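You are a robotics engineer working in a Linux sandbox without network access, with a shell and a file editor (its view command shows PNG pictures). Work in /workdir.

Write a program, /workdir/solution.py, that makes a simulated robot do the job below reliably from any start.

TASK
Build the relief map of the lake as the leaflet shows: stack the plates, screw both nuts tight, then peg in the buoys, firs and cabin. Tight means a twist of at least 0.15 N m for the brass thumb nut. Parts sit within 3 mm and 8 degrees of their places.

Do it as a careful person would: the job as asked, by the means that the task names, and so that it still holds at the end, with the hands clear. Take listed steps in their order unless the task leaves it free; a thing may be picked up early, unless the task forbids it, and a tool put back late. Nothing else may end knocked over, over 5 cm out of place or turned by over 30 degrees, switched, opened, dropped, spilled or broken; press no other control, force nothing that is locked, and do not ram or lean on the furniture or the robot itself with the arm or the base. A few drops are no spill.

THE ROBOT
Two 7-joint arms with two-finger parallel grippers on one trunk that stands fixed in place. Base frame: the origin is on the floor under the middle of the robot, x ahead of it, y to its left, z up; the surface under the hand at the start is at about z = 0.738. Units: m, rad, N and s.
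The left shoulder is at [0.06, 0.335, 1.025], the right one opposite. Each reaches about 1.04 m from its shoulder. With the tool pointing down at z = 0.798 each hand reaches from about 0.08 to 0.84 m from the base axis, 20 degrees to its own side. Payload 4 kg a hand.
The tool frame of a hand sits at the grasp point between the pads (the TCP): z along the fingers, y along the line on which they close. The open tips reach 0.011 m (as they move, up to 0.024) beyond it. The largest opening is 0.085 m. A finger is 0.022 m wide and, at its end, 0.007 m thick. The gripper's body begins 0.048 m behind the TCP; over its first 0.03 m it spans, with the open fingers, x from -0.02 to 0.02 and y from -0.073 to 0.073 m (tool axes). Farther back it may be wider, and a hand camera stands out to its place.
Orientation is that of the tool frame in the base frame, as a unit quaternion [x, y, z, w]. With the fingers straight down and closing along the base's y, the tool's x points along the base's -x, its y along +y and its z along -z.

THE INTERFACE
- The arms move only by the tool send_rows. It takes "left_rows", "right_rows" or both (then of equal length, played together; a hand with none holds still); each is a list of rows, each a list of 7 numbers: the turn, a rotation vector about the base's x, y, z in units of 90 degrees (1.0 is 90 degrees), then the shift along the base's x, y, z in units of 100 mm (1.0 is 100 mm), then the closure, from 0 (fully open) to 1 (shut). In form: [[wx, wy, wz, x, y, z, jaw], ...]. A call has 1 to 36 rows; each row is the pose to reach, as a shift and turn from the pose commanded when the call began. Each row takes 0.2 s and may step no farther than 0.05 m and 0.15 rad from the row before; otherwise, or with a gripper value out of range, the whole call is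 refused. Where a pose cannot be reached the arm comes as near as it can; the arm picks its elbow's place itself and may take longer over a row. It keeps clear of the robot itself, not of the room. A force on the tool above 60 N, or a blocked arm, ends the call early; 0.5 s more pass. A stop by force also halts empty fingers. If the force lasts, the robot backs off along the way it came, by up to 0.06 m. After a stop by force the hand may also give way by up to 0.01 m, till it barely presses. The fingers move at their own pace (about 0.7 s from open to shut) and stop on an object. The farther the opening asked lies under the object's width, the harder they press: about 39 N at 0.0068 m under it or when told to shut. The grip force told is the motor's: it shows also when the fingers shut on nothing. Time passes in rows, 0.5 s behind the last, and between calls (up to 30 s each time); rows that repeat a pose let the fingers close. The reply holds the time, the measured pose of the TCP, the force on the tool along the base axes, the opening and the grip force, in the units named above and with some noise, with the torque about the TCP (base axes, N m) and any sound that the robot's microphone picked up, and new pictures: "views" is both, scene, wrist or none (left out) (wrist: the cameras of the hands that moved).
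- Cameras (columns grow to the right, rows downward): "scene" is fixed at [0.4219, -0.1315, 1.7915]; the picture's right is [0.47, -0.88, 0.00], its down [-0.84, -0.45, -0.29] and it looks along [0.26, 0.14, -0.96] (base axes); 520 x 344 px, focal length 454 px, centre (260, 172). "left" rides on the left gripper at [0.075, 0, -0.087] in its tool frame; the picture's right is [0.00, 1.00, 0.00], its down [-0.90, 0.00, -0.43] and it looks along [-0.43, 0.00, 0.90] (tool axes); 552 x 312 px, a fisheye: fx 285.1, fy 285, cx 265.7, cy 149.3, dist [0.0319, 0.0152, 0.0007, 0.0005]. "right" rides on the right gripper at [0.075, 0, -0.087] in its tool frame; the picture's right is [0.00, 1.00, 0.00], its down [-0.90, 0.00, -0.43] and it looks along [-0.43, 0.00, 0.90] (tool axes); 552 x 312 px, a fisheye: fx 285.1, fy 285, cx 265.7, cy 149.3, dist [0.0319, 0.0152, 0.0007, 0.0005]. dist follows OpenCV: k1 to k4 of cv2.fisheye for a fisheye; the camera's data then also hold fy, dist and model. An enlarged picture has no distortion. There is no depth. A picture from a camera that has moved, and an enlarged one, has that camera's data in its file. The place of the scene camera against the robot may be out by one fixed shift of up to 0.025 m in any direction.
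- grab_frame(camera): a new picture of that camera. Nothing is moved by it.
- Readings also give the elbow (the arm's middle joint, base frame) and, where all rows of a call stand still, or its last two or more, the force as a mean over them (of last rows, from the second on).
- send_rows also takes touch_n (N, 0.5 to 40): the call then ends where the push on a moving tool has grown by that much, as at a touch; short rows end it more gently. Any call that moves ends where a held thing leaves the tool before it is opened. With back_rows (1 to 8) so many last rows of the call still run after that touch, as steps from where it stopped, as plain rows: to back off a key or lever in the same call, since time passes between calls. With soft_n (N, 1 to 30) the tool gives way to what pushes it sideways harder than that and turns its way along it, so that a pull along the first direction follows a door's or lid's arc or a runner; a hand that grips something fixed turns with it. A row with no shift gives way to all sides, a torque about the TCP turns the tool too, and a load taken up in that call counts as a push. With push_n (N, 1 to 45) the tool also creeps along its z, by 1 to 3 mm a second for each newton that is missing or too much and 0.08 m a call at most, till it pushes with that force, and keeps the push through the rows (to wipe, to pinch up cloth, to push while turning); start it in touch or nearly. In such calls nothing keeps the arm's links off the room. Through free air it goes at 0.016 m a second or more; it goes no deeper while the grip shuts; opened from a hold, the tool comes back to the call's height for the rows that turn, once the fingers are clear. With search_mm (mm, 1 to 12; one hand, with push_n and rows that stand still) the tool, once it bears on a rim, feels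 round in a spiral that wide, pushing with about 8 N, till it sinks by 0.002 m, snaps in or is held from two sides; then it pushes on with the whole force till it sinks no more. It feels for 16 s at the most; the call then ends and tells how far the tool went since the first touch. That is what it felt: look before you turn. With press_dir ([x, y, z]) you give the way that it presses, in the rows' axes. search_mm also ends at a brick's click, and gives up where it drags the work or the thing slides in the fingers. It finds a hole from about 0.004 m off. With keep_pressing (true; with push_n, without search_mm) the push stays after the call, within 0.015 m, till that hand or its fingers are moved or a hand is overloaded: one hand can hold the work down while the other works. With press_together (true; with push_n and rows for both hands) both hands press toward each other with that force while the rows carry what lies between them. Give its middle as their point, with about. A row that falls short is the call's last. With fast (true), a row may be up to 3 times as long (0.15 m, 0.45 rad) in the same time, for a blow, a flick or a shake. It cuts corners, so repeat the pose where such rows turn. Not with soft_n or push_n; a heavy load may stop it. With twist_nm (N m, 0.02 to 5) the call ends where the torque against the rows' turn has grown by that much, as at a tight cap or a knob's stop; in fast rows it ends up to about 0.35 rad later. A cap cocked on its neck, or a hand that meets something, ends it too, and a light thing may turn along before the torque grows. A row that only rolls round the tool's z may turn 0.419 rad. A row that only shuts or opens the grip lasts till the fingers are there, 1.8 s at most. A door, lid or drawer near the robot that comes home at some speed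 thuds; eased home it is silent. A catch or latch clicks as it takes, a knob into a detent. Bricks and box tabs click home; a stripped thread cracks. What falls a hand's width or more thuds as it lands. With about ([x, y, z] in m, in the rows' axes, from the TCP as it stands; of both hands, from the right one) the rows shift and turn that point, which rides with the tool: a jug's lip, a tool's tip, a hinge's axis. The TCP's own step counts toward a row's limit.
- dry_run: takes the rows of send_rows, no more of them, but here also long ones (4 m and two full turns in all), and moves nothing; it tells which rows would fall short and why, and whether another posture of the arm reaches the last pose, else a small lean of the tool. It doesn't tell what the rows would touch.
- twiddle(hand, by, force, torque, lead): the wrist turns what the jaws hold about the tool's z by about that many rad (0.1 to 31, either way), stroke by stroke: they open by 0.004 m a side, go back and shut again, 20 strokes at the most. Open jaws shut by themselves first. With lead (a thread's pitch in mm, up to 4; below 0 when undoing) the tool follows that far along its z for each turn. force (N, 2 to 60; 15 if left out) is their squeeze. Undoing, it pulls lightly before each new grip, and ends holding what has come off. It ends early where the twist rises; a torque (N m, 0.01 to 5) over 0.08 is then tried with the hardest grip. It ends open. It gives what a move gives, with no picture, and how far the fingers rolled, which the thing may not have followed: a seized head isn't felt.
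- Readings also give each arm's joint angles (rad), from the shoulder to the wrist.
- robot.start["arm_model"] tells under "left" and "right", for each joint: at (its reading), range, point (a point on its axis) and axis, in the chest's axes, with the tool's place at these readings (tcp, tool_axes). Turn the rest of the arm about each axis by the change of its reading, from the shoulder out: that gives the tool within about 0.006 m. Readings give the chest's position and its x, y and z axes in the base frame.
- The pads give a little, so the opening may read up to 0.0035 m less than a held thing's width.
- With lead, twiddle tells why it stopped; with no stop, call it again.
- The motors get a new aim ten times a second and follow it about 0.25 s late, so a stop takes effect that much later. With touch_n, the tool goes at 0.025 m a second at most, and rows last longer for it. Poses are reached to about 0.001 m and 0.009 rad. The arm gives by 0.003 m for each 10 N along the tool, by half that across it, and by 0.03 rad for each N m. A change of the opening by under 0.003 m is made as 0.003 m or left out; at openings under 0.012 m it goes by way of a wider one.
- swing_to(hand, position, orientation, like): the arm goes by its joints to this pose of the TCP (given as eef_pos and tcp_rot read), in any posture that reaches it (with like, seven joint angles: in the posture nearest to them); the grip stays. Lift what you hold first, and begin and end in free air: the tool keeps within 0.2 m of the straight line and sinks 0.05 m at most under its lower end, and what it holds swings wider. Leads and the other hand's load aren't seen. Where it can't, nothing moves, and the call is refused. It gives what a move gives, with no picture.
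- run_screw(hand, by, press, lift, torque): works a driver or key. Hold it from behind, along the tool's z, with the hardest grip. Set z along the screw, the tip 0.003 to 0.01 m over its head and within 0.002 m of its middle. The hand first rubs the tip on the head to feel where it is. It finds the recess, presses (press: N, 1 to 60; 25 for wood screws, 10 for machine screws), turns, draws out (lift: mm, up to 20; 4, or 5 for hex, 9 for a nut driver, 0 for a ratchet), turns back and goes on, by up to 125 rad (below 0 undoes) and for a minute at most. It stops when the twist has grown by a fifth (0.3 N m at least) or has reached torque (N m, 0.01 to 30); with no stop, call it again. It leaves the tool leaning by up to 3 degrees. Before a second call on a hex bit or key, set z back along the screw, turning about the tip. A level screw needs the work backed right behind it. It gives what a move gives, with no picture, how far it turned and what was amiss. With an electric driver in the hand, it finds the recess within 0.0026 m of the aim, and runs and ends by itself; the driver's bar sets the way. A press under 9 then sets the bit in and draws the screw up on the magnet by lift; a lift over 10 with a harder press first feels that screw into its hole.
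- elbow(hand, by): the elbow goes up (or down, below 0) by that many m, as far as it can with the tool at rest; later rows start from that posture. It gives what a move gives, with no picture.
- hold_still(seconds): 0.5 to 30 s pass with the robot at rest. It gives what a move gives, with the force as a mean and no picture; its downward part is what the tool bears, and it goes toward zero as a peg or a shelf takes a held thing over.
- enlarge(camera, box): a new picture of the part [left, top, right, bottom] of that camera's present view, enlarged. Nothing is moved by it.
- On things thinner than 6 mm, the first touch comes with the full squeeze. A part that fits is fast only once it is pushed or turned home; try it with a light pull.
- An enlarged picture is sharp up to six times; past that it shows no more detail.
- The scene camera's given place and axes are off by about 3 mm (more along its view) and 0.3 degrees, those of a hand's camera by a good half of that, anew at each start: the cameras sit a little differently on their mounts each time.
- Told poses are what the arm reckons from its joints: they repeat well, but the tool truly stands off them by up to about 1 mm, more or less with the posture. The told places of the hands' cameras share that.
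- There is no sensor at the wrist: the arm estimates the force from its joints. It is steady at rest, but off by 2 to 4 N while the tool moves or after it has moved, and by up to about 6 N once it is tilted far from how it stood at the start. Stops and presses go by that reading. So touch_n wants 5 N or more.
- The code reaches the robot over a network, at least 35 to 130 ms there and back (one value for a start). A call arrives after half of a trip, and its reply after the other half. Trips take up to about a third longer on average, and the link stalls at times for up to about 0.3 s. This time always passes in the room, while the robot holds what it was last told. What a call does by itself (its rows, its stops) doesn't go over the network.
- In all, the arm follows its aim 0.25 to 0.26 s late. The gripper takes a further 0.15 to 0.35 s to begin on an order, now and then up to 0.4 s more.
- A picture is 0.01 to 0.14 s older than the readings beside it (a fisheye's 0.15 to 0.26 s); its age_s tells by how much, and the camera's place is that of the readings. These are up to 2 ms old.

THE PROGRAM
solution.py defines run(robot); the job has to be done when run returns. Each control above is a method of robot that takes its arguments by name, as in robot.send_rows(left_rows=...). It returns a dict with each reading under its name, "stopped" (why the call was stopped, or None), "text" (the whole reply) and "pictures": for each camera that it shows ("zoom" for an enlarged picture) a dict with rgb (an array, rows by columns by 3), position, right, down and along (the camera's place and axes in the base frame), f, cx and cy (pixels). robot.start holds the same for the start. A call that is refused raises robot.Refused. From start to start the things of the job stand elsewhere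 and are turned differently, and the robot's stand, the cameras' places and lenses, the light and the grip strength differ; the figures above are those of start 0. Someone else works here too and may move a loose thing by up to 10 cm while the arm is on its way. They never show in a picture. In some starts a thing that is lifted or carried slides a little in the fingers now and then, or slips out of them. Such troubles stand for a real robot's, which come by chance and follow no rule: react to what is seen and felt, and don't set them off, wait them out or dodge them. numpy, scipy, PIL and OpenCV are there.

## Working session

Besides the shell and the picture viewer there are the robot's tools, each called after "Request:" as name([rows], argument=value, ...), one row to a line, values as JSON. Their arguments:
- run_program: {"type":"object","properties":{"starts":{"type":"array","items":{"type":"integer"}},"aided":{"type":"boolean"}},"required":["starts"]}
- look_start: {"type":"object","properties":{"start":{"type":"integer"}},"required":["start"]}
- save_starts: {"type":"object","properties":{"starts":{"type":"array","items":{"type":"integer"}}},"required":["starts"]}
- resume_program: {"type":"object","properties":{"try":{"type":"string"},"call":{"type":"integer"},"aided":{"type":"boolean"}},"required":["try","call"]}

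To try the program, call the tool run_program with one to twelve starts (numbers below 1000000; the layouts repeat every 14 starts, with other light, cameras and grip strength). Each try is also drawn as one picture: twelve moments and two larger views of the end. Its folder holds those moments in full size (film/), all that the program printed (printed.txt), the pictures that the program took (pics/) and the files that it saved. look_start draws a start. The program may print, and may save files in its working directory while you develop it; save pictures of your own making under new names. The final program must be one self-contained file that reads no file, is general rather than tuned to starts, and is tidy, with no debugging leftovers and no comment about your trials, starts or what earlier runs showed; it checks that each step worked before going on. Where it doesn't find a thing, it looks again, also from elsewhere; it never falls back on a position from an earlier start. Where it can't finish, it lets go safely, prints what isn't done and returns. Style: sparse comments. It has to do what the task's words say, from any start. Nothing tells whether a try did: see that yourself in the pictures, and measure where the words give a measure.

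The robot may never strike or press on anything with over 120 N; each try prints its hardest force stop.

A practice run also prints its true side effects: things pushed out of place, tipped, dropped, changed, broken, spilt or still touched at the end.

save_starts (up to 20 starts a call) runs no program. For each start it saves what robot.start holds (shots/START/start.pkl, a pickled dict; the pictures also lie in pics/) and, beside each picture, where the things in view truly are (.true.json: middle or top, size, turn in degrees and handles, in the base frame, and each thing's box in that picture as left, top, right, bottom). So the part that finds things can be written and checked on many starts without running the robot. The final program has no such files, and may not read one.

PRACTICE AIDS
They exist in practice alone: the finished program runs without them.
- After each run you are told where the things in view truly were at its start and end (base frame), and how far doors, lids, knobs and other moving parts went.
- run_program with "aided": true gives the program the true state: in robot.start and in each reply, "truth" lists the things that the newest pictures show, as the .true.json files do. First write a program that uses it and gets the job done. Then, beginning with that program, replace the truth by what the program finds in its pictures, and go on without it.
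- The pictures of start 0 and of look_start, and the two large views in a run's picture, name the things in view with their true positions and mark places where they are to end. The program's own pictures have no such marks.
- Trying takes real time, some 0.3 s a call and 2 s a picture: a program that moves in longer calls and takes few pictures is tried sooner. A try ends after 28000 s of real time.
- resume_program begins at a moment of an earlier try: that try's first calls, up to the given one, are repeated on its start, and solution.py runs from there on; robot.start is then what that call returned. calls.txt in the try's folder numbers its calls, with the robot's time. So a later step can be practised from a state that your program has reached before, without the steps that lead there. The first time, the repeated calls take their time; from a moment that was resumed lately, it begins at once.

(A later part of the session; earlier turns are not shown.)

```bash
cd /workdir && ls && wc -l src/*
```

```text
build.py
exp
n.sh
pics
runs
shots
solution.py
src
src_run26
src_run27
src_run40
src_run41
src_run42
start0
t.sh
tmp
   112 src/a_head.py
   159 src/b_kit.py
   232 src/c_vision.py
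   474 src/d_world.py
   245 src/e_arm.py
   405 src/f_plan.py
   587 src/g_job.py
  2214 total
```

```bash
cd /workdir && cat src/a_head.py src/b_kit.py src/d_world.py
```

```text
"""Builds the lake relief map: plates, thumb nuts, buoys, firs and cabin."""
import copy
import itertools
from collections import Counter
from contextlib import suppress
from dataclasses import dataclass
from functools import cache, cached_property

import cv2
import numpy as np
from numpy.linalg import inv as inverse
from scipy.ndimage import gaussian_filter1d, maximum_filter1d, uniform_filter1d
from scipy.spatial.distance import cdist
from scipy.spatial.transform import Rotation

MM = 0.001
DEG = np.pi / 180
UP = np.array([0.0, 0.0, 1.0])


class Trouble(Exception):
    """A step did not go as planned."""


# Poses are 4x4 matrices.

def pose(p=(0, 0, 0), R=np.eye(3)):
    T = np.eye(4)
    T[:3, :3], T[:3, 3] = R, p
    return T


def rot(x=0.0, y=0.0, z=0.0):
    return cv2.Rodrigues(np.array([x, y, z], float))[0]


def rotvec(R):
    return Rotation.from_matrix(R).as_rotvec()


def apply(T, points):
    return np.asarray(points, float) @ T[:3, :3].T + T[:3, 3]


def apply_each(poses, points):
    return points @ poses[:, :3, :3].transpose(0, 2, 1) + poses[:, None, :3, 3]


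def shifted(T, by):
    return pose(T[:3, 3] + by, T[:3, :3])


def turned(T, R, about):
    return pose(about + R @ (T[:3, 3] - about), R @ T[:3, :3])


def apart(A, B):
    return np.linalg.norm(A[:3, 3] - B[:3, 3]), np.linalg.norm(rotvec(A[:3, :3] @ B[:3, :3].T))


def close_to(A, B, distance, angle):
    shift, turn = apart(A, B)
    return shift < distance and turn < angle


def nearest(poses, T):
    return np.argmin([apart(other, T)[1] for other in poses])


def between(A, B, share):
    turn = rotvec(B[:3, :3] @ A[:3, :3].T)
    return pose(A[:3, 3] + share * (B[:3, 3] - A[:3, 3]), rot(*turn * share) @ A[:3, :3])


def yaw_of(T):
    return np.arctan2(T[1, 0], T[0, 0])


def tilt_of(T):
    return np.arccos(np.clip(T[2, 2], -1, 1))


def levelled(T):
    return pose(T[:3, 3], rot(z=yaw_of(T)))


def wrap(angle):
    return (angle + np.pi) % (2 * np.pi) - np.pi


def tool_axes(heading, lean=0.0):
    """Fingers down, camera on the side of heading; lean swings the fingers that way."""
    return rot(z=heading) @ rot(y=-lean) @ np.diag([1.0, -1.0, -1.0])


def circle(count):
    angle = np.arange(count) * 2 * np.pi / count
    return np.c_[np.cos(angle), np.sin(angle)]


def rectangle(half_x, half_y):
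    return np.array([[1, 1], [-1, 1], [-1, -1], [1, -1]]) * [half_x, half_y]


def box(x, y, z):
    return np.array(list(itertools.product(x, y, z)), float)


def at_height(points, z):
    return np.c_[points, np.full(len(points), z)]


class Shape:
    """What shows of a part, given in mm: convex solids, and flat outlines with their colour inside or outside."""

    def __init__(self, solids=(), lines=(), mirrors_below=-1):
        self.mirrors_below = mirrors_below * MM
        self.solids = [(points * MM, colours) for points, colours in solids]
        self.lines = [(points * MM, colours, sign) for points, colours, sign in lines]
        self.points = np.vstack([item[0] for item in self.solids + self.lines])
        self.centre = (self.points.min(0) + self.points.max(0)) / 2
        self.radius = np.linalg.norm(self.points - self.centre, axis=1).max()


def lathe(*profile):
    return np.vstack([at_height(circle(24) * radius, z) for radius, z in profile])


# The kit, in mm, with x along a board's length and z up from a part's foot.
PLATES = ("purple", "blue", "teal", "green")
BUOYS = ("white", "red", "yellow")
PEGS = BUOYS + ("fir",)
DARK = ("brown", "grey", "walnut")
RUDDY = ("brown", "walnut", "red")
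SHORE_RADII = {
    "purple": [21.2, 20.9, 19.9, 18.6, 17.6, 16.6, 15.8, 15.2, 14.7, 14.3, 14.1, 13.9, 13.9, 14.0, 14.4, 14.9,
               15.7, 16.5, 17.7, 19.0, 20.1, 20.8, 20.9, 20.2, 19.3, 18.5, 18.2, 17.7, 17.2, 16.7, 16.0, 15.6,
               15.2, 15.0, 14.9, 14.9, 15.0, 15.2, 15.4, 15.7, 16.1, 16.4, 16.8, 17.2, 17.7, 18.5, 19.5, 20.6],
    "blue": [37.2, 37.6, 36.2, 33.9, 31.7, 30.0, 28.8, 27.8, 27.1, 26.6, 26.3, 26.2, 26.5, 26.9, 27.8, 29.0,
             30.9, 33.3, 36.3, 39.9, 43.4, 45.7, 45.5, 42.9, 39.8, 37.9, 36.8, 35.2, 33.2, 31.2, 29.5, 28.2,
             27.1, 26.4, 25.9, 25.6, 25.6, 25.6, 25.8, 26.1, 26.5, 27.0, 27.5, 28.1, 28.9, 30.2, 32.2, 34.9],
    "teal": [54.3, 55.1, 52.9, 49.5, 46.1, 43.6, 41.7, 40.4, 39.5, 38.9, 38.5, 38.4, 38.8, 39.6, 40.9, 42.8,
             45.7, 49.5, 54.4, 60.1, 65.9, 69.8, 69.3, 64.6, 59.2, 56.4, 54.9, 52.5, 49.6, 46.8, 44.2, 42.3,
             40.7, 39.6, 38.8, 38.4, 38.3, 38.3, 38.6, 38.9, 39.3, 39.8, 40.4, 41.0, 41.9, 43.7, 46.7, 50.8],
    "green": [69.7, 71.9, 70.6, 67.1, 63.5, 60.4, 58.3, 56.9, 56.1, 55.6, 55.5, 55.7, 56.3, 57.5, 59.4, 62.2,
              66.2, 71.5, 78.1, 85.4, 91.6, 94.4, 91.6, 84.3, 77.7, 74.6, 72.5, 69.7, 66.1, 62.6, 59.5, 57.1,
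              55.2, 53.9, 52.9, 52.3, 52.0, 51.9, 52.1, 52.3, 52.5, 52.9, 53.1, 53.5, 54.6, 56.5, 60.1, 65.0],
}
LAKE = np.array([10, -6])
SHORES = {name: circle(48) * np.array(radii)[:, None] + LAKE for name, radii in SHORE_RADII.items()}
POSTS = [(-85, -55), (85, 55)]
# The leaflet's places: part, plate, hole.
PLACES = [
    ("white", "purple", (-15.4, 8.8)),
    ("red", "blue", (-38.45, -6.0)),
    ("yellow", "blue", (54.55, -6.0)),
    ("white", "teal", (54.0, -26.5)),
    ("red", "teal", (33.55, 34.6)),
    ("yellow", "teal", (-35.95, 40.0)),
    ("fir", "green", (53, 60)),
    ("fir", "green", (-88, 57)),
    ("fir", "green", (-90, -24)),
    ("cabin", "green", (82, -55)),
]
RACK_SLOT = (-42, 21)
RACK_HOLES = [(x, y) for x in (-84, -42, 0, 42, 84) for y in (-21, 21) if (x, y) != RACK_SLOT]
HALF_SIZE = {**{name: (100, 70) for name in PLATES}, "base": (100, 70), "rack": (104, 41)}
THICKNESS = {**{name: 8 * MM for name in PLATES}, "base": 12 * MM, "rack": 14 * MM}
POST_TOP = 52 * MM
PIN = 7 * MM
NUT = 21 * MM
PITCH = 1 * MM
THREAD = 5.6 * MM
TIGHT = 0.152
COUNTS = {"white": 2, "red": 2, "yellow": 2, "fir": 3, "cabin": 1, "nut": 2}


def plate_shape(name):
    lines = [(rectangle(100, 70), 1), (SHORES[name], -1)] + [(circle(24) * 3.62 + post, -1) for post in POSTS]
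    for part, plate, place in PLACES:
        if plate == name:
            edge = rectangle(5.4, 3.4) if part == "cabin" else circle(24) * (5.25 if part in BUOYS else 2.83)
            lines.append((edge + place, -1))
    return Shape(lines=[(at_height(points, 8), (name,), sign) for points, sign in lines])


def buoy_shape(name):
    colours = ("white", "grey") if name == "white" else (name,)
    return Shape([(lathe((5.97, 7), (5.97, 20), (3, 26)), colours),
                  (lathe((3, 26), (3.97, 31), (2, 34)), colours)])


def plate_bulk(name):
    rays = circle(48)
    edge = LAKE + rays * np.min((np.array([100, 70]) - np.sign(rays) * LAKE) / (abs(rays) + 1e-9), 1, keepdims=True)
    for corner in rectangle(100, 70):
        edge[np.argmin(np.linalg.norm(edge - corner, axis=1))] = corner
    wedges = [np.r_[SHORES[name][[i - 1, i]], edge[[i - 1, i]]] for i in range(48)]
    return [np.r_[at_height(wedge, 0), at_height(wedge, 8)] * MM for wedge in wedges]


ROOF = np.r_[box((-11.9, 11.9), (-8.8, 8.8), [20]), box((-11.9, 11.9), [0], [27])]
WALLS = box((-11, 11), (-8, 8), (7, 20))
TENON = box((-5, 5), (-3, 3), (0, 7))
SHAPES = {
    **{name: plate_shape(name) for name in PLATES},
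    **{name: buoy_shape(name) for name in BUOYS},
    "fir": Shape([(lathe((7.96, 7), (7.96, 15), (6, 18)), ("fir",)),
                  (lathe((7, 18), (4, 26)), ("fir",)), (lathe((5, 26), (0.3, 38)), ("fir",))]),
    "cabin": Shape([(ROOF, ("red",)), (WALLS, DARK)]),
    "upturned": Shape([(solid, RUDDY) for solid in (ROOF, WALLS, TENON)], [(at_height(rectangle(5, 3), 0), RUDDY, -1)]),
    "nut": Shape([(lathe((10.7, 0.5), (10.7, 8.5), (10.45, 12.5)), ("brass", "knurl"))], mirrors_below=7.5),
    "base": Shape([(box((-99.9, 99.9), (-69.9, 69.9), (0.3, 11.7)), DARK)],
                  [(at_height(rectangle(30, 24) + LAKE, 12), ("patch", "purple"), 1)]),
    "posts": Shape([(lathe((2.9, 45), (2.9, 50.7), (1.9, 51.7)) + [*post, 0], ("brass", "knurl")) for post in POSTS]),
    "rack": Shape(lines=[(at_height(circle(24) * 3 + hole, 14), ("wood",), -1) for hole in RACK_HOLES]
                  + [(at_height(rectangle(5.65, 3.65) + RACK_SLOT, 14), ("wood",), -1)]),
    "leaflet": Shape(lines=[(np.array([[-210, 0, 0], [210, 0, 0], [210, 148, 257], [-210, 148, 257]]),
                             ("white", "grey"), 1)]),
}
# The room that a thing takes, as convex solids.
BULK = {
    **{name: plate_bulk(name) for name in PLATES},
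    **{name: [points for points, _ in SHAPES[name].solids] + [lathe((1.7, 0), (2.5, 0.8), (2.5, 7)) * MM]
       for name in PEGS},
    **dict.fromkeys(("cabin", "upturned"), [solid * MM for solid in (ROOF, WALLS, TENON)]),
    "nut": [SHAPES["nut"].points, lathe((7, 0), (7, 14)) * MM],
    "base": [box((-100, 100), (-70, 70), (0, 12)) * MM] + [(lathe((3, 12), (3, 52)) + [*post, 0]) * MM for post in POSTS],
    "rack": [box((-104, 104), (-41, 41), (0, 14)) * MM],
    "leaflet": [box((-212, 212), (z * 0.577, 290), (z, z + 10)) * MM for z in range(0, 260, 10)],
}
# How a part can come to rest: turns about its x and y, in degrees.
RESTS = {**{name: [(0, 0), (0, 90)] for name in BUOYS}, "fir": [(0, 0), (0, 90), (0, 105)],
         "cabin": [(0, 0), (86, 0), (0, 86), (144, 0)], "upturned": [(144, 0)], "nut": [(0, 0), (0, 90)]}
# Where a part may be gripped: between which heights, and its widths by its turn in the hand.
GRIP_BANDS = {**{name: (7, 20, {0: 12}) for name in BUOYS}, "fir": (7, 15, {0: 16}),
              "cabin": (7, 20, {0: 16, 90: 22}), "nut": (0.5, 12.5, {0: 21})}


# The hand, in the tool frame.
FULL_OPENING = 85.3 * MM


def tip_depth(opening):
    return (24.4 - 57.15 + np.sqrt(57.15 ** 2 - (opening / MM / 2 - 5.5) ** 2)) * MM


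def pads(opening):
    gap, tip = opening / MM / 2, tip_depth(opening) / MM
    corner = circle(24)[:7] * 5 + [6, tip - 5]
    profile = np.r_[corner, corner * [-1, 1], [[11, tip - 38], [-11, tip - 38]]]
    return [np.array([[x, side * y, z] for x, z in profile for y in (gap, gap + 6.5)]) for side in (1, -1)]


def finger_boxes(opening):
    gap, tip = opening / MM / 2, tip_depth(opening) / MM
    return [(x, (side * (gap + inner), side * (gap + outer)), (tip - back, tip - front))
            for x, inner, outer, back, front in (((-11, 11), 0, 7, 38, 0), ((-7.5, 7.5), 7, 13.5, 45, 6.5),
                                                 ((-14, 14), 0, 34, 60, 41)) for side in (1, -1)]


BODY_BOXES = [
    ((-20, 20), (-72, 72), (-85, -40)),
    ((-55, 38), (-38, 38), (-120, -81)),
    ((62, 96), (-15, 15), (-115, -83)),
    ((-38, 81), (-47, 47), (-162, -140)),
    ((-45, 45), (-45, 45), (-260, -162)),
    ((-50, 50), (-70, 70), (-360, -260)),
]


class Grid:
    """Square cells over the table; rows run along the base's y and columns along its x."""

    corner = np.array([0.0, -0.9])

    def __init__(self, cell):
        self.cell = cell
        self.shape = (round(1.8 / cell), round(1.3 / cell))

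    def points(self, z):
        rows, columns = np.indices(self.shape, np.float32) * self.cell
        return np.dstack([columns + self.corner[0], rows + self.corner[1], np.full(self.shape, z)])

    def cells(self, points):
        return np.int32(np.clip((points[..., :2] - self.corner) / self.cell + 0.5, 0, np.array(self.shape[::-1]) - 1))

    def read(self, image, points):
        cells = self.cells(points)
        return image[cells[..., 1], cells[..., 0]]

    def cover(self, image, solid):
        """Raises the cells under a convex solid to its top."""
        cells = self.cells(solid)
        low, high = cells.min(0), cells.max(0) + 1
        patch = image[low[1]:high[1], low[0]:high[0]]
        inside = cv2.fillConvexPoly(np.zeros(patch.shape, np.uint8), cv2.convexHull(cells - low), 1) > 0
        patch[inside] = np.maximum(patch[inside], solid[:, 2].max())

    def mosaic(self, views, images, z):
        """The mean of the images, laid on the level z."""
        points = self.points(z)
        total, count = np.zeros((2, *self.shape), np.float32)
        for view, image in zip(views, images):
            pixels, seen = np.float32(view.project(points)), np.float32(1 - view.hidden)
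            total += cv2.remap(cv2.blur(image * seen, (3, 3)), pixels, None, cv2.INTER_LINEAR)
            count += cv2.remap(seen, pixels, None, cv2.INTER_LINEAR)
        return total / np.maximum(count, 1)


def disc(radius):
    return cv2.getStructuringElement(cv2.MORPH_ELLIPSE, (2 * round(radius) + 1,) * 2)


def board_evidence(name, view):
    if name == "rack":
        light = np.log(cv2.GaussianBlur(view.rgb[..., 0], (0, 0), 1) + 6)
        dots = cv2.morphologyEx(light, cv2.MORPH_BLACKHAT, np.ones((17, 17))) > 0.5
        return np.float32(dots & (cv2.blur(view.mask(("wood",)), (21, 21)) > 0.5))
    return view.mask({"base": ("walnut", "patch"), "leaflet": ("white", "grey")}.get(name, (name,)))


def board_template(name):
    """Where the evidence for a board should and should not be, in mm about the middle of the picture."""
    half = 240 if name == "leaflet" else 140
    image = np.zeros((2 * half + 1, 2 * half + 1), np.float32)
    if name == "rack":
        areas = [(circle(12) * 3.5 + hole + [aside, 0], -0.5 if aside else 1)
                 for hole in RACK_HOLES + [RACK_SLOT] for aside in (-15, 0, 15)]
    elif name == "leaflet":
        areas = [(rectangle(230, 20), -1), (rectangle(210, 10) + [0, 10], 1)]
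    else:
        areas = [(rectangle(112, 82), -2), (rectangle(100, 70), 1)] + ([(SHORES[name], -1)] if name in PLATES else [])
    for polygon, value in areas:
        cv2.fillPoly(image, [np.int32(polygon + half)], value)
    return cv2.GaussianBlur(image, (0, 0), 1.5) / np.sum(image > 0)


class Thing:
    def __init__(self, kind, T):
        self.kind, self.pose = kind, T
        self.score = 1.0

    @property
    def centre(self):
        return apply(self.pose, SHAPES[self.kind].centre)

    @property
    def upright(self):
        return tilt_of(self.pose) < 10 * DEG

    @property
    def bulk(self):
        return [apply(self.pose, points) for points in BULK[self.kind]]

    def painted(self, colour):
        return [apply(self.pose, points) for points, colours in SHAPES[self.kind].solids if colours == colour]


def bulk_of(things):
    return [solid for thing in things for solid in thing.bulk]


def colour_of(kind):
    return SHAPES[kind].solids[0][1]


def distinct(part, others):
    return all(np.linalg.norm(part.centre - other.centre) > 0.01 for other in others
               if colour_of(other.kind) == colour_of(part.kind))


def resting(kind, R, xy, level):
    """The pose of a thing turned by R that rests on the level with its middle over xy."""
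    lowest = (np.vstack(BULK[kind]) @ R[2]).min()
    return pose(np.r_[xy[:2] - (R @ SHAPES[kind].centre)[:2], level - lowest], R)


def centred(part, pixel, view):
    """Moves a part, at its height, until the middle of its coloured area lies on the pixel."""
    corner = np.int32(pixel - 0.04 * view.scale(part.centre))
< truncated lines 382-505 >
...d(plate.pose)
        plate.pose[2, 3] = self.next_seat[2, 3]
        self.stack.append(plate.kind)

    def fit_board(self, board, views, reach, spread, load=()):
        """Fits the edges of a board that nothing above it hides."""
        higher = self.stack[self.stack.index(board.kind) + 1:] if board.kind in self.stack else []
        shape, covers = SHAPES[board.kind], bulk_of(self.parts + [self.boards[name] for name in higher])
        if board.kind == "base" and higher:
            shape, covers = SHAPES["posts"], bulk_of(self.parts)
        views = [view.behind(covers + [apply(view.tool, solid) for solid in load]) for view in views]
        return fit(shape, board.pose, views, reach, spread)

    def refine_board(self, board, views, load=()):
        stacked = board.kind in self.stack
        top = self.top if stacked else board
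        tilt = 0.1 * DEG if stacked or board.kind == "rack" else 3 * DEG
        T, quality = self.fit_board(top, views, (4 if top.kind == "rack" else 6) * MM, [3 * MM] * 3 + [tilt, tilt, 2 * DEG], load)
        if quality < 0.58:
            raise Trouble(f"the {top.kind} board is not where it was")
        self.set_board(top.kind, T)
        if board is not top:
            board.pose, _ = self.fit_board(board, views, 2 * MM, [MM, MM, 0.02 * MM, 1e-4, 1e-4, 0.3 * DEG], load)

    def refine_part(self, part, views):
        """From some slants a lying part looks like a standing one, so it is also tried as it was believed to rest."""
        found = [other for other in self.find_parts(part.kind, views)
                 if other.kind == part.kind and np.linalg.norm(other.centre - part.centre) < 0.02]
        if not found:
            raise Trouble(f"the {part.kind} part is not where it was")
        seen = min(found, key=lambda other: np.linalg.norm(other.centre - part.centre))
        guesses, fits = [(seen, 0)], []
        if seen.upright and tilt_of(part.pose) > 45 * DEG:
            middle = np.mean([view.on_plane(view.project(seen.centre), part.centre[2]) for view in views], axis=0)
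            guesses.append((Thing(part.kind, shifted(part.pose, middle - part.centre)), 0.08))
        for guess, doubt in guesses:
            tilt = (0.05 if guess.upright else 3) * DEG
            T, quality = fit(SHAPES[part.kind], guess.pose, views, 2.5 * MM, [3 * MM] * 3 + [tilt, tilt, 3 * DEG])
            fits.append((T, quality - doubt))
        T, _ = max(fits, key=lambda result: result[1])
        part.pose = right_way_up(T, part.pose, views) if part.kind == "nut" else T

    def refine_seated(self, part, views):
        def in_front(view):
            reach = np.linalg.norm(part.centre - view.eye)
            return bulk_of(other for other in self.parts if np.linalg.norm(other.centre - view.eye) < reach)

        tilt = (0.5 if part.kind == "nut" else 3) * DEG
        T, quality = fit(SHAPES[part.kind], part.pose, [view.behind(in_front(view)) for view in views], 3 * MM,
                         [2 * MM] * 3 + [tilt, tilt, 5 * DEG])
        part.pose = T
        return quality > 0.4

    def rings(self, kind):
        """The rings, printed round the holes, that share a buoy's colour."""
        return [apply(self.boards[plate].pose, at_height(circle(12) * 5.3 + hole, 8) * MM)
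                for part, plate, hole in PLACES if part == kind and kind in BUOYS and plate in self.boards]

    def fix(self, place, part):
        self.loose.remove(part)
        self.fitted[place] = part

    def unfix(self, place):
        self.loose.append(self.fitted.pop(place))
        return self.loose[-1]

    def pegs_round(self, point, reach):
        """The places and seated pegs within reach of a point, the nearest first."""
        gaps = {place: np.linalg.norm(self.fitted[place].centre - point) for place in PLACES if place in self.fitted}
        return [(place, self.fitted[place]) for place in sorted(gaps, key=gaps.get) if gaps[place] < reach]

    def levels(self, point, radius=0.0):
        """The heights on which something could stand at the point and round it."""
        points = point + at_height(np.r_[[[0, 0]], circle(8) * radius], 0)
        heights = np.full(len(points), self.table)
        for name, board in self.boards.items():
            if name == "leaflet":
                continue
            local = apply(inverse(board.pose), points)[:, :2] / MM
            on = np.all(abs(local) < HALF_SIZE[name], 1)
            top = np.full(len(points), apply(board.pose, np.r_[local[0] * MM, THICKNESS[name]])[2])
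            holes = [place for _, plate, place in PLACES if plate == name]
            for hole in RACK_HOLES + [RACK_SLOT] if name == "rack" else holes + POSTS:
                top[0] -= PIN * (np.linalg.norm(local[0] - hole) < 2 + radius / MM)
            if name in PLATES:
                on &= [cv2.pointPolygonTest(np.float32(SHORES[name]), tuple(xy), False) < 0 for xy in local]
            heights = np.where(on, np.maximum(heights, top), heights)
        return heights

    def at_rest(self, kinds, pixel, view, mask):
        """Parts that could stand or lie where a view shows a spot of their colour."""
        top = self.levels(view.on_plane(pixel, self.table + 0.035), 0.02).max()
        heights = [self.levels(view.on_plane(pixel, z + 0.015), 0.008) for z in (self.table, top)]
        for kind in kinds:
            for level, (about_x, about_y) in itertools.product(np.unique(np.round(heights, 3)), RESTS[kind]):
                turns = range(0, 360, 15) if about_x or about_y else range(0, 180, 15) if kind == "cabin" else [0]
                parts = []
                for degrees in turns:
                    R = rot(z=degrees * DEG) @ rot(about_x * DEG, about_y * DEG)
                    part = centred(Thing(kind, resting(kind, R, view.on_plane(pixel, level + 0.012), level)), pixel, view)
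                    if abs(self.levels(part.centre, 0.004) - level).min() > 0.002:
                        break
                    parts.append(part)
                yield from sorted(parts, key=lambda part: -overlap(part, [view], [mask]))[:2]

    def askew(self, kinds, pixel, view, views, masks):
        """Parts at any tilt, at the depth on which the views agree."""
        points = np.array([view.on_plane(pixel, self.table + z) for z in np.arange(0.006, 0.075, 0.002)])
        votes = sum(cv2.remap(cv2.GaussianBlur(np.float32(mask), (0, 0), 0.006 * other.scale(points[0])),
                              np.float32(other.project(points))[None], None, cv2.INTER_LINEAR)
                    for other, mask in zip(views, masks))
        for kind, tilt, degrees in itertools.product(kinds, range(20, 180, 20), range(0, 360, 20)):
            for spin in range(0, 180, 30) if kind == "cabin" else [0]:
                part = Thing(kind, pose(R=rot(z=degrees * DEG) @ rot(y=tilt * DEG) @ rot(z=spin * DEG)))
                part.pose[:3, 3] = points[np.argmax(votes)] - part.painted(colour_of(kind))[0].mean(0)
                yield centred(part, pixel, view)

    def explain(self, kinds, pixel, view, views, masks):
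        """The part that best explains a spot of colour in one view, or None."""
        def fitted(parts, spread, doubt):
            for part in sorted(parts, key=lambda part: -overlap(part, views, masks) - 0.1 * part.upright)[:4]:
                part.pose, _ = fit(SHAPES[part.kind], part.pose, views, 2.5 * MM, spread)
                part.score = overlap(part, views, masks) - doubt * (not part.upright)
                yield part

        parts = list(fitted(self.at_rest(kinds, pixel, view, masks[views.index(view)]),
                            [2 * MM, 2 * MM, 0.5 * MM, 0.1 * DEG, 0.1 * DEG, 8 * DEG], 0.05))
        if all(part.score < 0.75 for part in parts) and np.ptp([other.eye for other in views], axis=0).max() > 0.03:
            parts += fitted(self.askew(kinds, pixel, view, views, masks), np.repeat([3 * MM, 12 * DEG], 3), 0.12)
        return max(parts, key=lambda part: part.score, default=None)

    def loose_colour(self, colour, view, scale):
        """Where a view shows a colour that nothing fixed accounts for."""
        known = [solid for part in self.fitted.values() for solid in part.painted(colour)]
        if "leaflet" in self.boards:
            known.append(apply(self.boards["leaflet"].pose, SHAPES["leaflet"].points))
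        mask, gloss, shade, murk = (np.uint8(view.mask(names)) for names in (colour, ("brass",), ("grey",), ("brown",)))
        if "yellow" in colour:
            mask |= gloss & cv2.morphologyEx(mask, cv2.MORPH_CLOSE, disc(0.003 * scale))
        if "blue" in self.stack:
            # The lake's floor is as grey as a shaded white buoy, and brass looks brown down there.
            lake = view.draw([apply(self.boards["blue"].pose, at_height(SHORES["blue"], 0) * MM)])
            mask = mask | (lake & murk) if "brass" in colour else mask & (1 - (lake & shade))
        return mask & (1 - view.hidden) & (1 - cv2.dilate(view.draw(known), disc(0.003 * scale)))

    def suspects(self, colour, pixel, view):
        """The kinds that a spot of colour could be, as they are not all known to be elsewhere."""
        elsewhere = Counter(part.kind for part in self.parts
                            if np.linalg.norm(view.on_plane(pixel, part.centre[2]) - part.centre) > 0.04)
        return [kind for kind in RESTS if colour_of(kind) == colour and elsewhere[kind] < COUNTS.get(kind, 1)]

    def detect(self, colour, views):
        """All loose parts of a colour that the views show."""
        scales = [view.scale(view.on_plane(view.size / 2, self.table)) for view in views]
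        masks = [self.loose_colour(colour, view, scale) for view, scale in zip(views, scales)]
        unexplained = [mask.copy() for mask in masks]
        parts = []
        for _ in range(24):
            spots = []
            for index, (view, scale) in enumerate(zip(views, scales)):
                solid = cv2.morphologyEx(unexplained[index], cv2.MORPH_OPEN, disc(0.002 * scale))
                count, labels, stats, middles = cv2.connectedComponentsWithStats(solid)
                for label in range(1, count):
                    area = stats[label, cv2.CC_STAT_AREA] / (scale * MM) ** 2
                    if 40 < area < 1500 and self.grid.read(self.tabletop, view.on_plane(middles[label], self.table + 0.02)):
                        whole = view.shows(middles[label] + circle(8) * 0.012 * scale).all()
                        spots.append((area + 1500 * whole, index, middles[label], labels == label))
            if not spots:
                break
            _, index, pixel, spot = max(spots, key=lambda item: item[0])
            place = views[index].on_plane(pixel, self.table + 0.02)
            near = [i for i, view in enumerate(views) if i == index or view.shows(view.project(place), 15)]
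            kinds = self.suspects(colour, pixel, views[index])
            part = self.explain(kinds, pixel, views[index], [views[i] for i in near], [masks[i] for i in near])
            if part and part.score > 0.45 and distinct(part, parts):
                parts.append(part)
                for view, scale, mask in zip(views, scales, unexplained):
                    mask &= 1 - cv2.dilate(view.draw(part.bulk), disc(0.002 * scale))
            else:
                unexplained[index][spot] = 0
        return parts

    def find_parts(self, kind, views):
        """The loose parts of a kind's colour, the likeliest first; an upturned cabin hides its red roof."""
        parts = self.detect(colour_of(kind), views)
        if kind == "cabin" and all(part.score < 0.75 for part in parts if part.kind == kind):
            for part in self.detect(RUDDY, views):
                if part.score > 0.62 and tilt_of(part.pose) > 120 * DEG:
                    part.kind = kind
                    parts.append(part)
        parts.sort(key=lambda part: -part.score)
        return [part for index, part in enumerate(parts) if distinct(part, parts[:index])]

    def map_table(self, views):
        wood = Grid(4 * MM).mosaic(views, [view.mask(("wood",)) for view in views], self.table)
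        heights = self.heights()
        bare = np.uint8((cv2.resize(wood, self.grid.shape[::-1]) > 0.5) | (heights > self.table + MM))
        _, areas = cv2.connectedComponents(cv2.morphologyEx(bare, cv2.MORPH_CLOSE, np.ones((55, 55), np.uint8)))
        largest = areas == np.bincount(areas[areas > 0], minlength=2).argmax()
        self.tabletop = cv2.erode(np.uint8(largest), np.ones((51, 51), np.uint8))
        self.tabletop &= cv2.erode(np.uint8(heights < self.table + 0.12), np.ones((101, 101), np.uint8))

    def missing(self, kind):
        return COUNTS[kind] - sum(part.kind == kind for part in self.parts)

    def check_fitted(self, views):
        """Forgets what has left its seat; once no loose part can hide a peg, a lean shows as well."""
        complete = len(self.fitted) == len(POSTS + PLACES)
        for place, part in list(self.fitted.items()):
            near = [view for view in views if view.shows(view.project(part.centre))]
            masks = [np.uint8(view.mask(colour_of(part.kind))) for view in near]
            least = min(0.72 * part.score, 0.47 if part.kind == "white" else 0.58) if complete else 0
            if near and place not in self.tight and overlap(part, near, masks) < max(least, 0.38 if place in POSTS else 0.3):
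                del self.fitted[place]

    def update(self, views):
        """Finds everything anew; gives the names of what was not found."""
        self.loose = []
        lost = [name for name in PLATES if name not in self.stack and not self.find_board(name, views)]
        plates = [self.boards[name] for name in PLATES if name not in self.stack + lost]
        if plates and "base" not in self.boards:
            self.table = np.median([plate.pose[2, 3] for plate in plates])
        covering = [plate for plate in plates if "base" in self.boards and apart(plate.pose, self.next_seat)[0] < 0.09]
        for plate in covering:
            if close_to(plate.pose, self.next_seat, 4 * MM, 2.5 * DEG):
                self.add_to_stack(plate)
        lost += [name for name in self.stack[-1:] * (not covering) + ["rack", "leaflet"] if not self.find_board(name, views)]
        self.map_table(views)
        self.check_fitted(views)
        for kind in [*COUNTS] * 2:
            for part in self.find_parts(kind, views) if self.missing(kind) else []:
                if self.missing(part.kind) and distinct(part, self.loose):
                    self.loose.append(part)
        return lost + [kind for kind in COUNTS if self.missing(kind)]

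    def heights(self, without=()):
        """The height of whatever is uppermost, cell by cell."""
        image = np.full(self.grid.shape, self.table, np.float32)
        for solid in bulk_of(thing for thing in self.parts + list(self.boards.values()) if thing not in without):
            self.grid.cover(image, solid)
        return image
```

```bash
cd /workdir && sed -n 105,240p src/d_world.py
```

```text
    return pose(np.r_[xy[:2] - (R @ SHAPES[kind].centre)[:2], level - lowest], R)


def centred(part, pixel, view):
    """Moves a part, at its height, until the middle of its coloured area lies on the pixel."""
    corner = np.int32(pixel - 0.04 * view.scale(part.centre))
    drawn = cv2.moments(view.draw(part.painted(colour_of(part.kind)), corner, 2 * np.int32(pixel - corner)))
    middle = corner + np.array([drawn["m10"], drawn["m01"]]) / max(drawn["m00"], 1)
    part.pose[:3, 3] += view.on_plane(pixel, part.centre[2]) - view.on_plane(middle, part.centre[2])
    return part


def overlap(part, views, masks):
    """Intersection over union between a part's expected picture and the pixels of its colour near it."""
    common = either = 0.0
    for view, mask in zip(views, masks):
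        pixel, scale = view.project(part.centre), view.scale(part.centre)
        if view.shows(pixel):
            low, high = np.int32(np.clip(pixel + np.c_[[-0.026, 0.026]] * scale, 0, view.size))
            window = np.s_[low[1]:high[1], low[0]:high[0]]
            drawn, walls = (view.draw(part.painted(colour), low, high - low) & (1 - view.hidden[window])
                            for colour in (colour_of(part.kind), DARK))
            drawn &= 1 - view.draw([apply(part.pose, face) for face, _, _ in SHAPES[part.kind].lines], low, high - low)
            if walls.any():
                dark = np.uint8(view.mask(DARK + ("red",))[window])
                either += np.count_nonzero(walls > dark) / scale ** 2 / 2
                drawn &= 1 - (dark > mask[window]) * cv2.dilate(walls, disc(0.002 * scale))
            seen = mask[window] & cv2.dilate(drawn, np.ones((int(0.008 * scale) | 1,) * 2, np.uint8))
            common += np.count_nonzero(drawn & seen) / scale ** 2
            either += np.count_nonzero(drawn | seen) / scale ** 2
    return common / max(either, 1e-9)


def shows_hole(face, views):
    """Above zero if the views see a nut's hole in the face that looks along -z of this pose, below if they see none."""
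    rings = apply(face, [at_height(circle(16) * radius, 0) * MM for radius in np.arange(1, 5.6, 0.5)])
    evidence = 0.0
    for view in views:
        sight, pixels = face[:3, 3] - view.eye, np.float32(view.project(rings))
        if face[:3, 2] @ sight > 0.3 * np.linalg.norm(sight) and view.shows(pixels).all():
            light = np.log(cv2.remap(cv2.blur(view.rgb[..., 1], (3, 3)), pixels, None, cv2.INTER_LINEAR) + 6)
            evidence += (light[2:] - light[:-2]).max(0).mean() - 0.33
    return evidence


def right_way_up(seen, believed, views):
    """A nut's outline is the same either way up; its hole tells which."""
    return max(seen, seen @ pose(14 * MM * UP, rot(x=np.pi)),
               key=lambda T: shows_hole(T, views) + 0.02 * T[:3, 2] @ believed[:3, 2])


class World:
    """Where things are believed to be."""

    grid = Grid(1 * MM)

    def __init__(self, table):
        self.table = table
        self.boards = {}
        self.stack = ["base"]
        self.loose = []
        self.fitted = {}
        self.tight = set()
        self.tabletop = None

    @property
    def parts(self):
        return self.loose + list(self.fitted.values())

    @property
    def top(self):
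        return self.boards[self.stack[-1]]

    @property
    def next_seat(self):
        return self.boards["base"].pose @ pose(sum(THICKNESS[name] for name in self.stack) * UP)

    def search_board(self, name, views, level):
        """Finds a board anywhere in the views; gives its pose and how well it fits."""
        grid = Grid(2 * MM if name == "rack" else 4 * MM)
        evidence = grid.mosaic(views, [board_evidence(name, view) for view in views], level + THICKNESS.get(name, 0))
        template, shrink = board_template(name), MM / grid.cell
        half = len(template) // 2
        side = 2 * round(half * shrink) + 1
        remote = 0
        if name == "rack" and name in self.boards:
            remote = 0.5 * np.linalg.norm(grid.points(level) - self.boards[name].pose[:3, 3], axis=2)
        guesses = []
        for degrees in range(-130, -50, 2) if name == "leaflet" else range(0, 360 if name in PLATES else 180, 3):
            warp = cv2.getRotationMatrix2D((half, half), -degrees, shrink)
            warp[:, 2] += side // 2 - half
            scores = cv2.filter2D(evidence, -1, cv2.warpAffine(template, warp, (side, side)))
            _, score, _, cell = cv2.minMaxLoc(scores - remote)
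            guesses.append((score, cell, degrees))
        _, cell, degrees = max(guesses)
        place = np.r_[grid.corner + np.array(cell) * grid.cell, level]
        near = [view for view in views if view.shows(view.project(place), -120)]
        lift, tilt = (0.02, 10 * DEG) if name in PLATES else (0.001, 0.1 * DEG)
        spread = [0.02, 0.02, lift, tilt, tilt, 10 * DEG]
        fits = [fit(SHAPES[name], pose(place, rot(z=(degrees + flip) * DEG)), near,
                    4 * MM if name == "rack" else 12 * MM, spread) for flip in ((0,) if name == "leaflet" else (0, 180))]
        return max(fits, key=lambda result: result[1])

    def find_board(self, name, views):
        """Looks for a board where it was, then anywhere; tells whether it was found."""
        fits, level = [], self.table
        if name in self.boards:
            lift, tilt = (3 * MM, DEG) if name not in self.stack else (0.3 * MM, 0.1 * DEG)
            fits.append(self.fit_board(self.boards[name], views, 5 * MM, [3 * MM, 3 * MM, lift, tilt, tilt, DEG]))
        if name in self.stack:
            level += 2 * MM + sum(THICKNESS[lower] for lower in self.stack[:-1])
        for raised in (0, 0.02, 0.045) if name in PLATES and name not in self.stack else (0,):
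            if all(quality < (0.3 if name == "rack" else 0.7) for _, quality in fits):
                fits.append(self.search_board(name, views, level + raised))
        T, quality = max(fits, key=lambda result: result[1])
        found = quality > (0.15 if name in ("leaflet", "rack") else 0.4)
        if found:
            self.set_board(name, T)
        return found

    def set_board(self, name, T):
        """Notes a new pose; what is stacked with the board or pegged into it goes along."""
        board = self.boards.setdefault(name, Thing(name, T))
        change = (levelled(T) if name in self.stack or name == "rack" else T) @ inverse(board.pose)
        stack = [self.boards[other] for other in self.stack if other in self.boards] + list(self.fitted.values())
        for thing in stack if name in self.stack else [board]:
            thing.pose = change @ thing.pose

    def add_to_stack(self, plate):
        plate.pose = levelled(plate.pose)
        plate.pose[2, 3] = self.next_seat[2, 3]
        self.stack.append(plate.kind)

    def fit_board(self, board, views, reach, spread, load=()):
        """Fits the edges of a board that nothing above it hides."""
        higher = self.stack[self.stack.index(board.kind) + 1:] if board.kind in self.stack else []
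```

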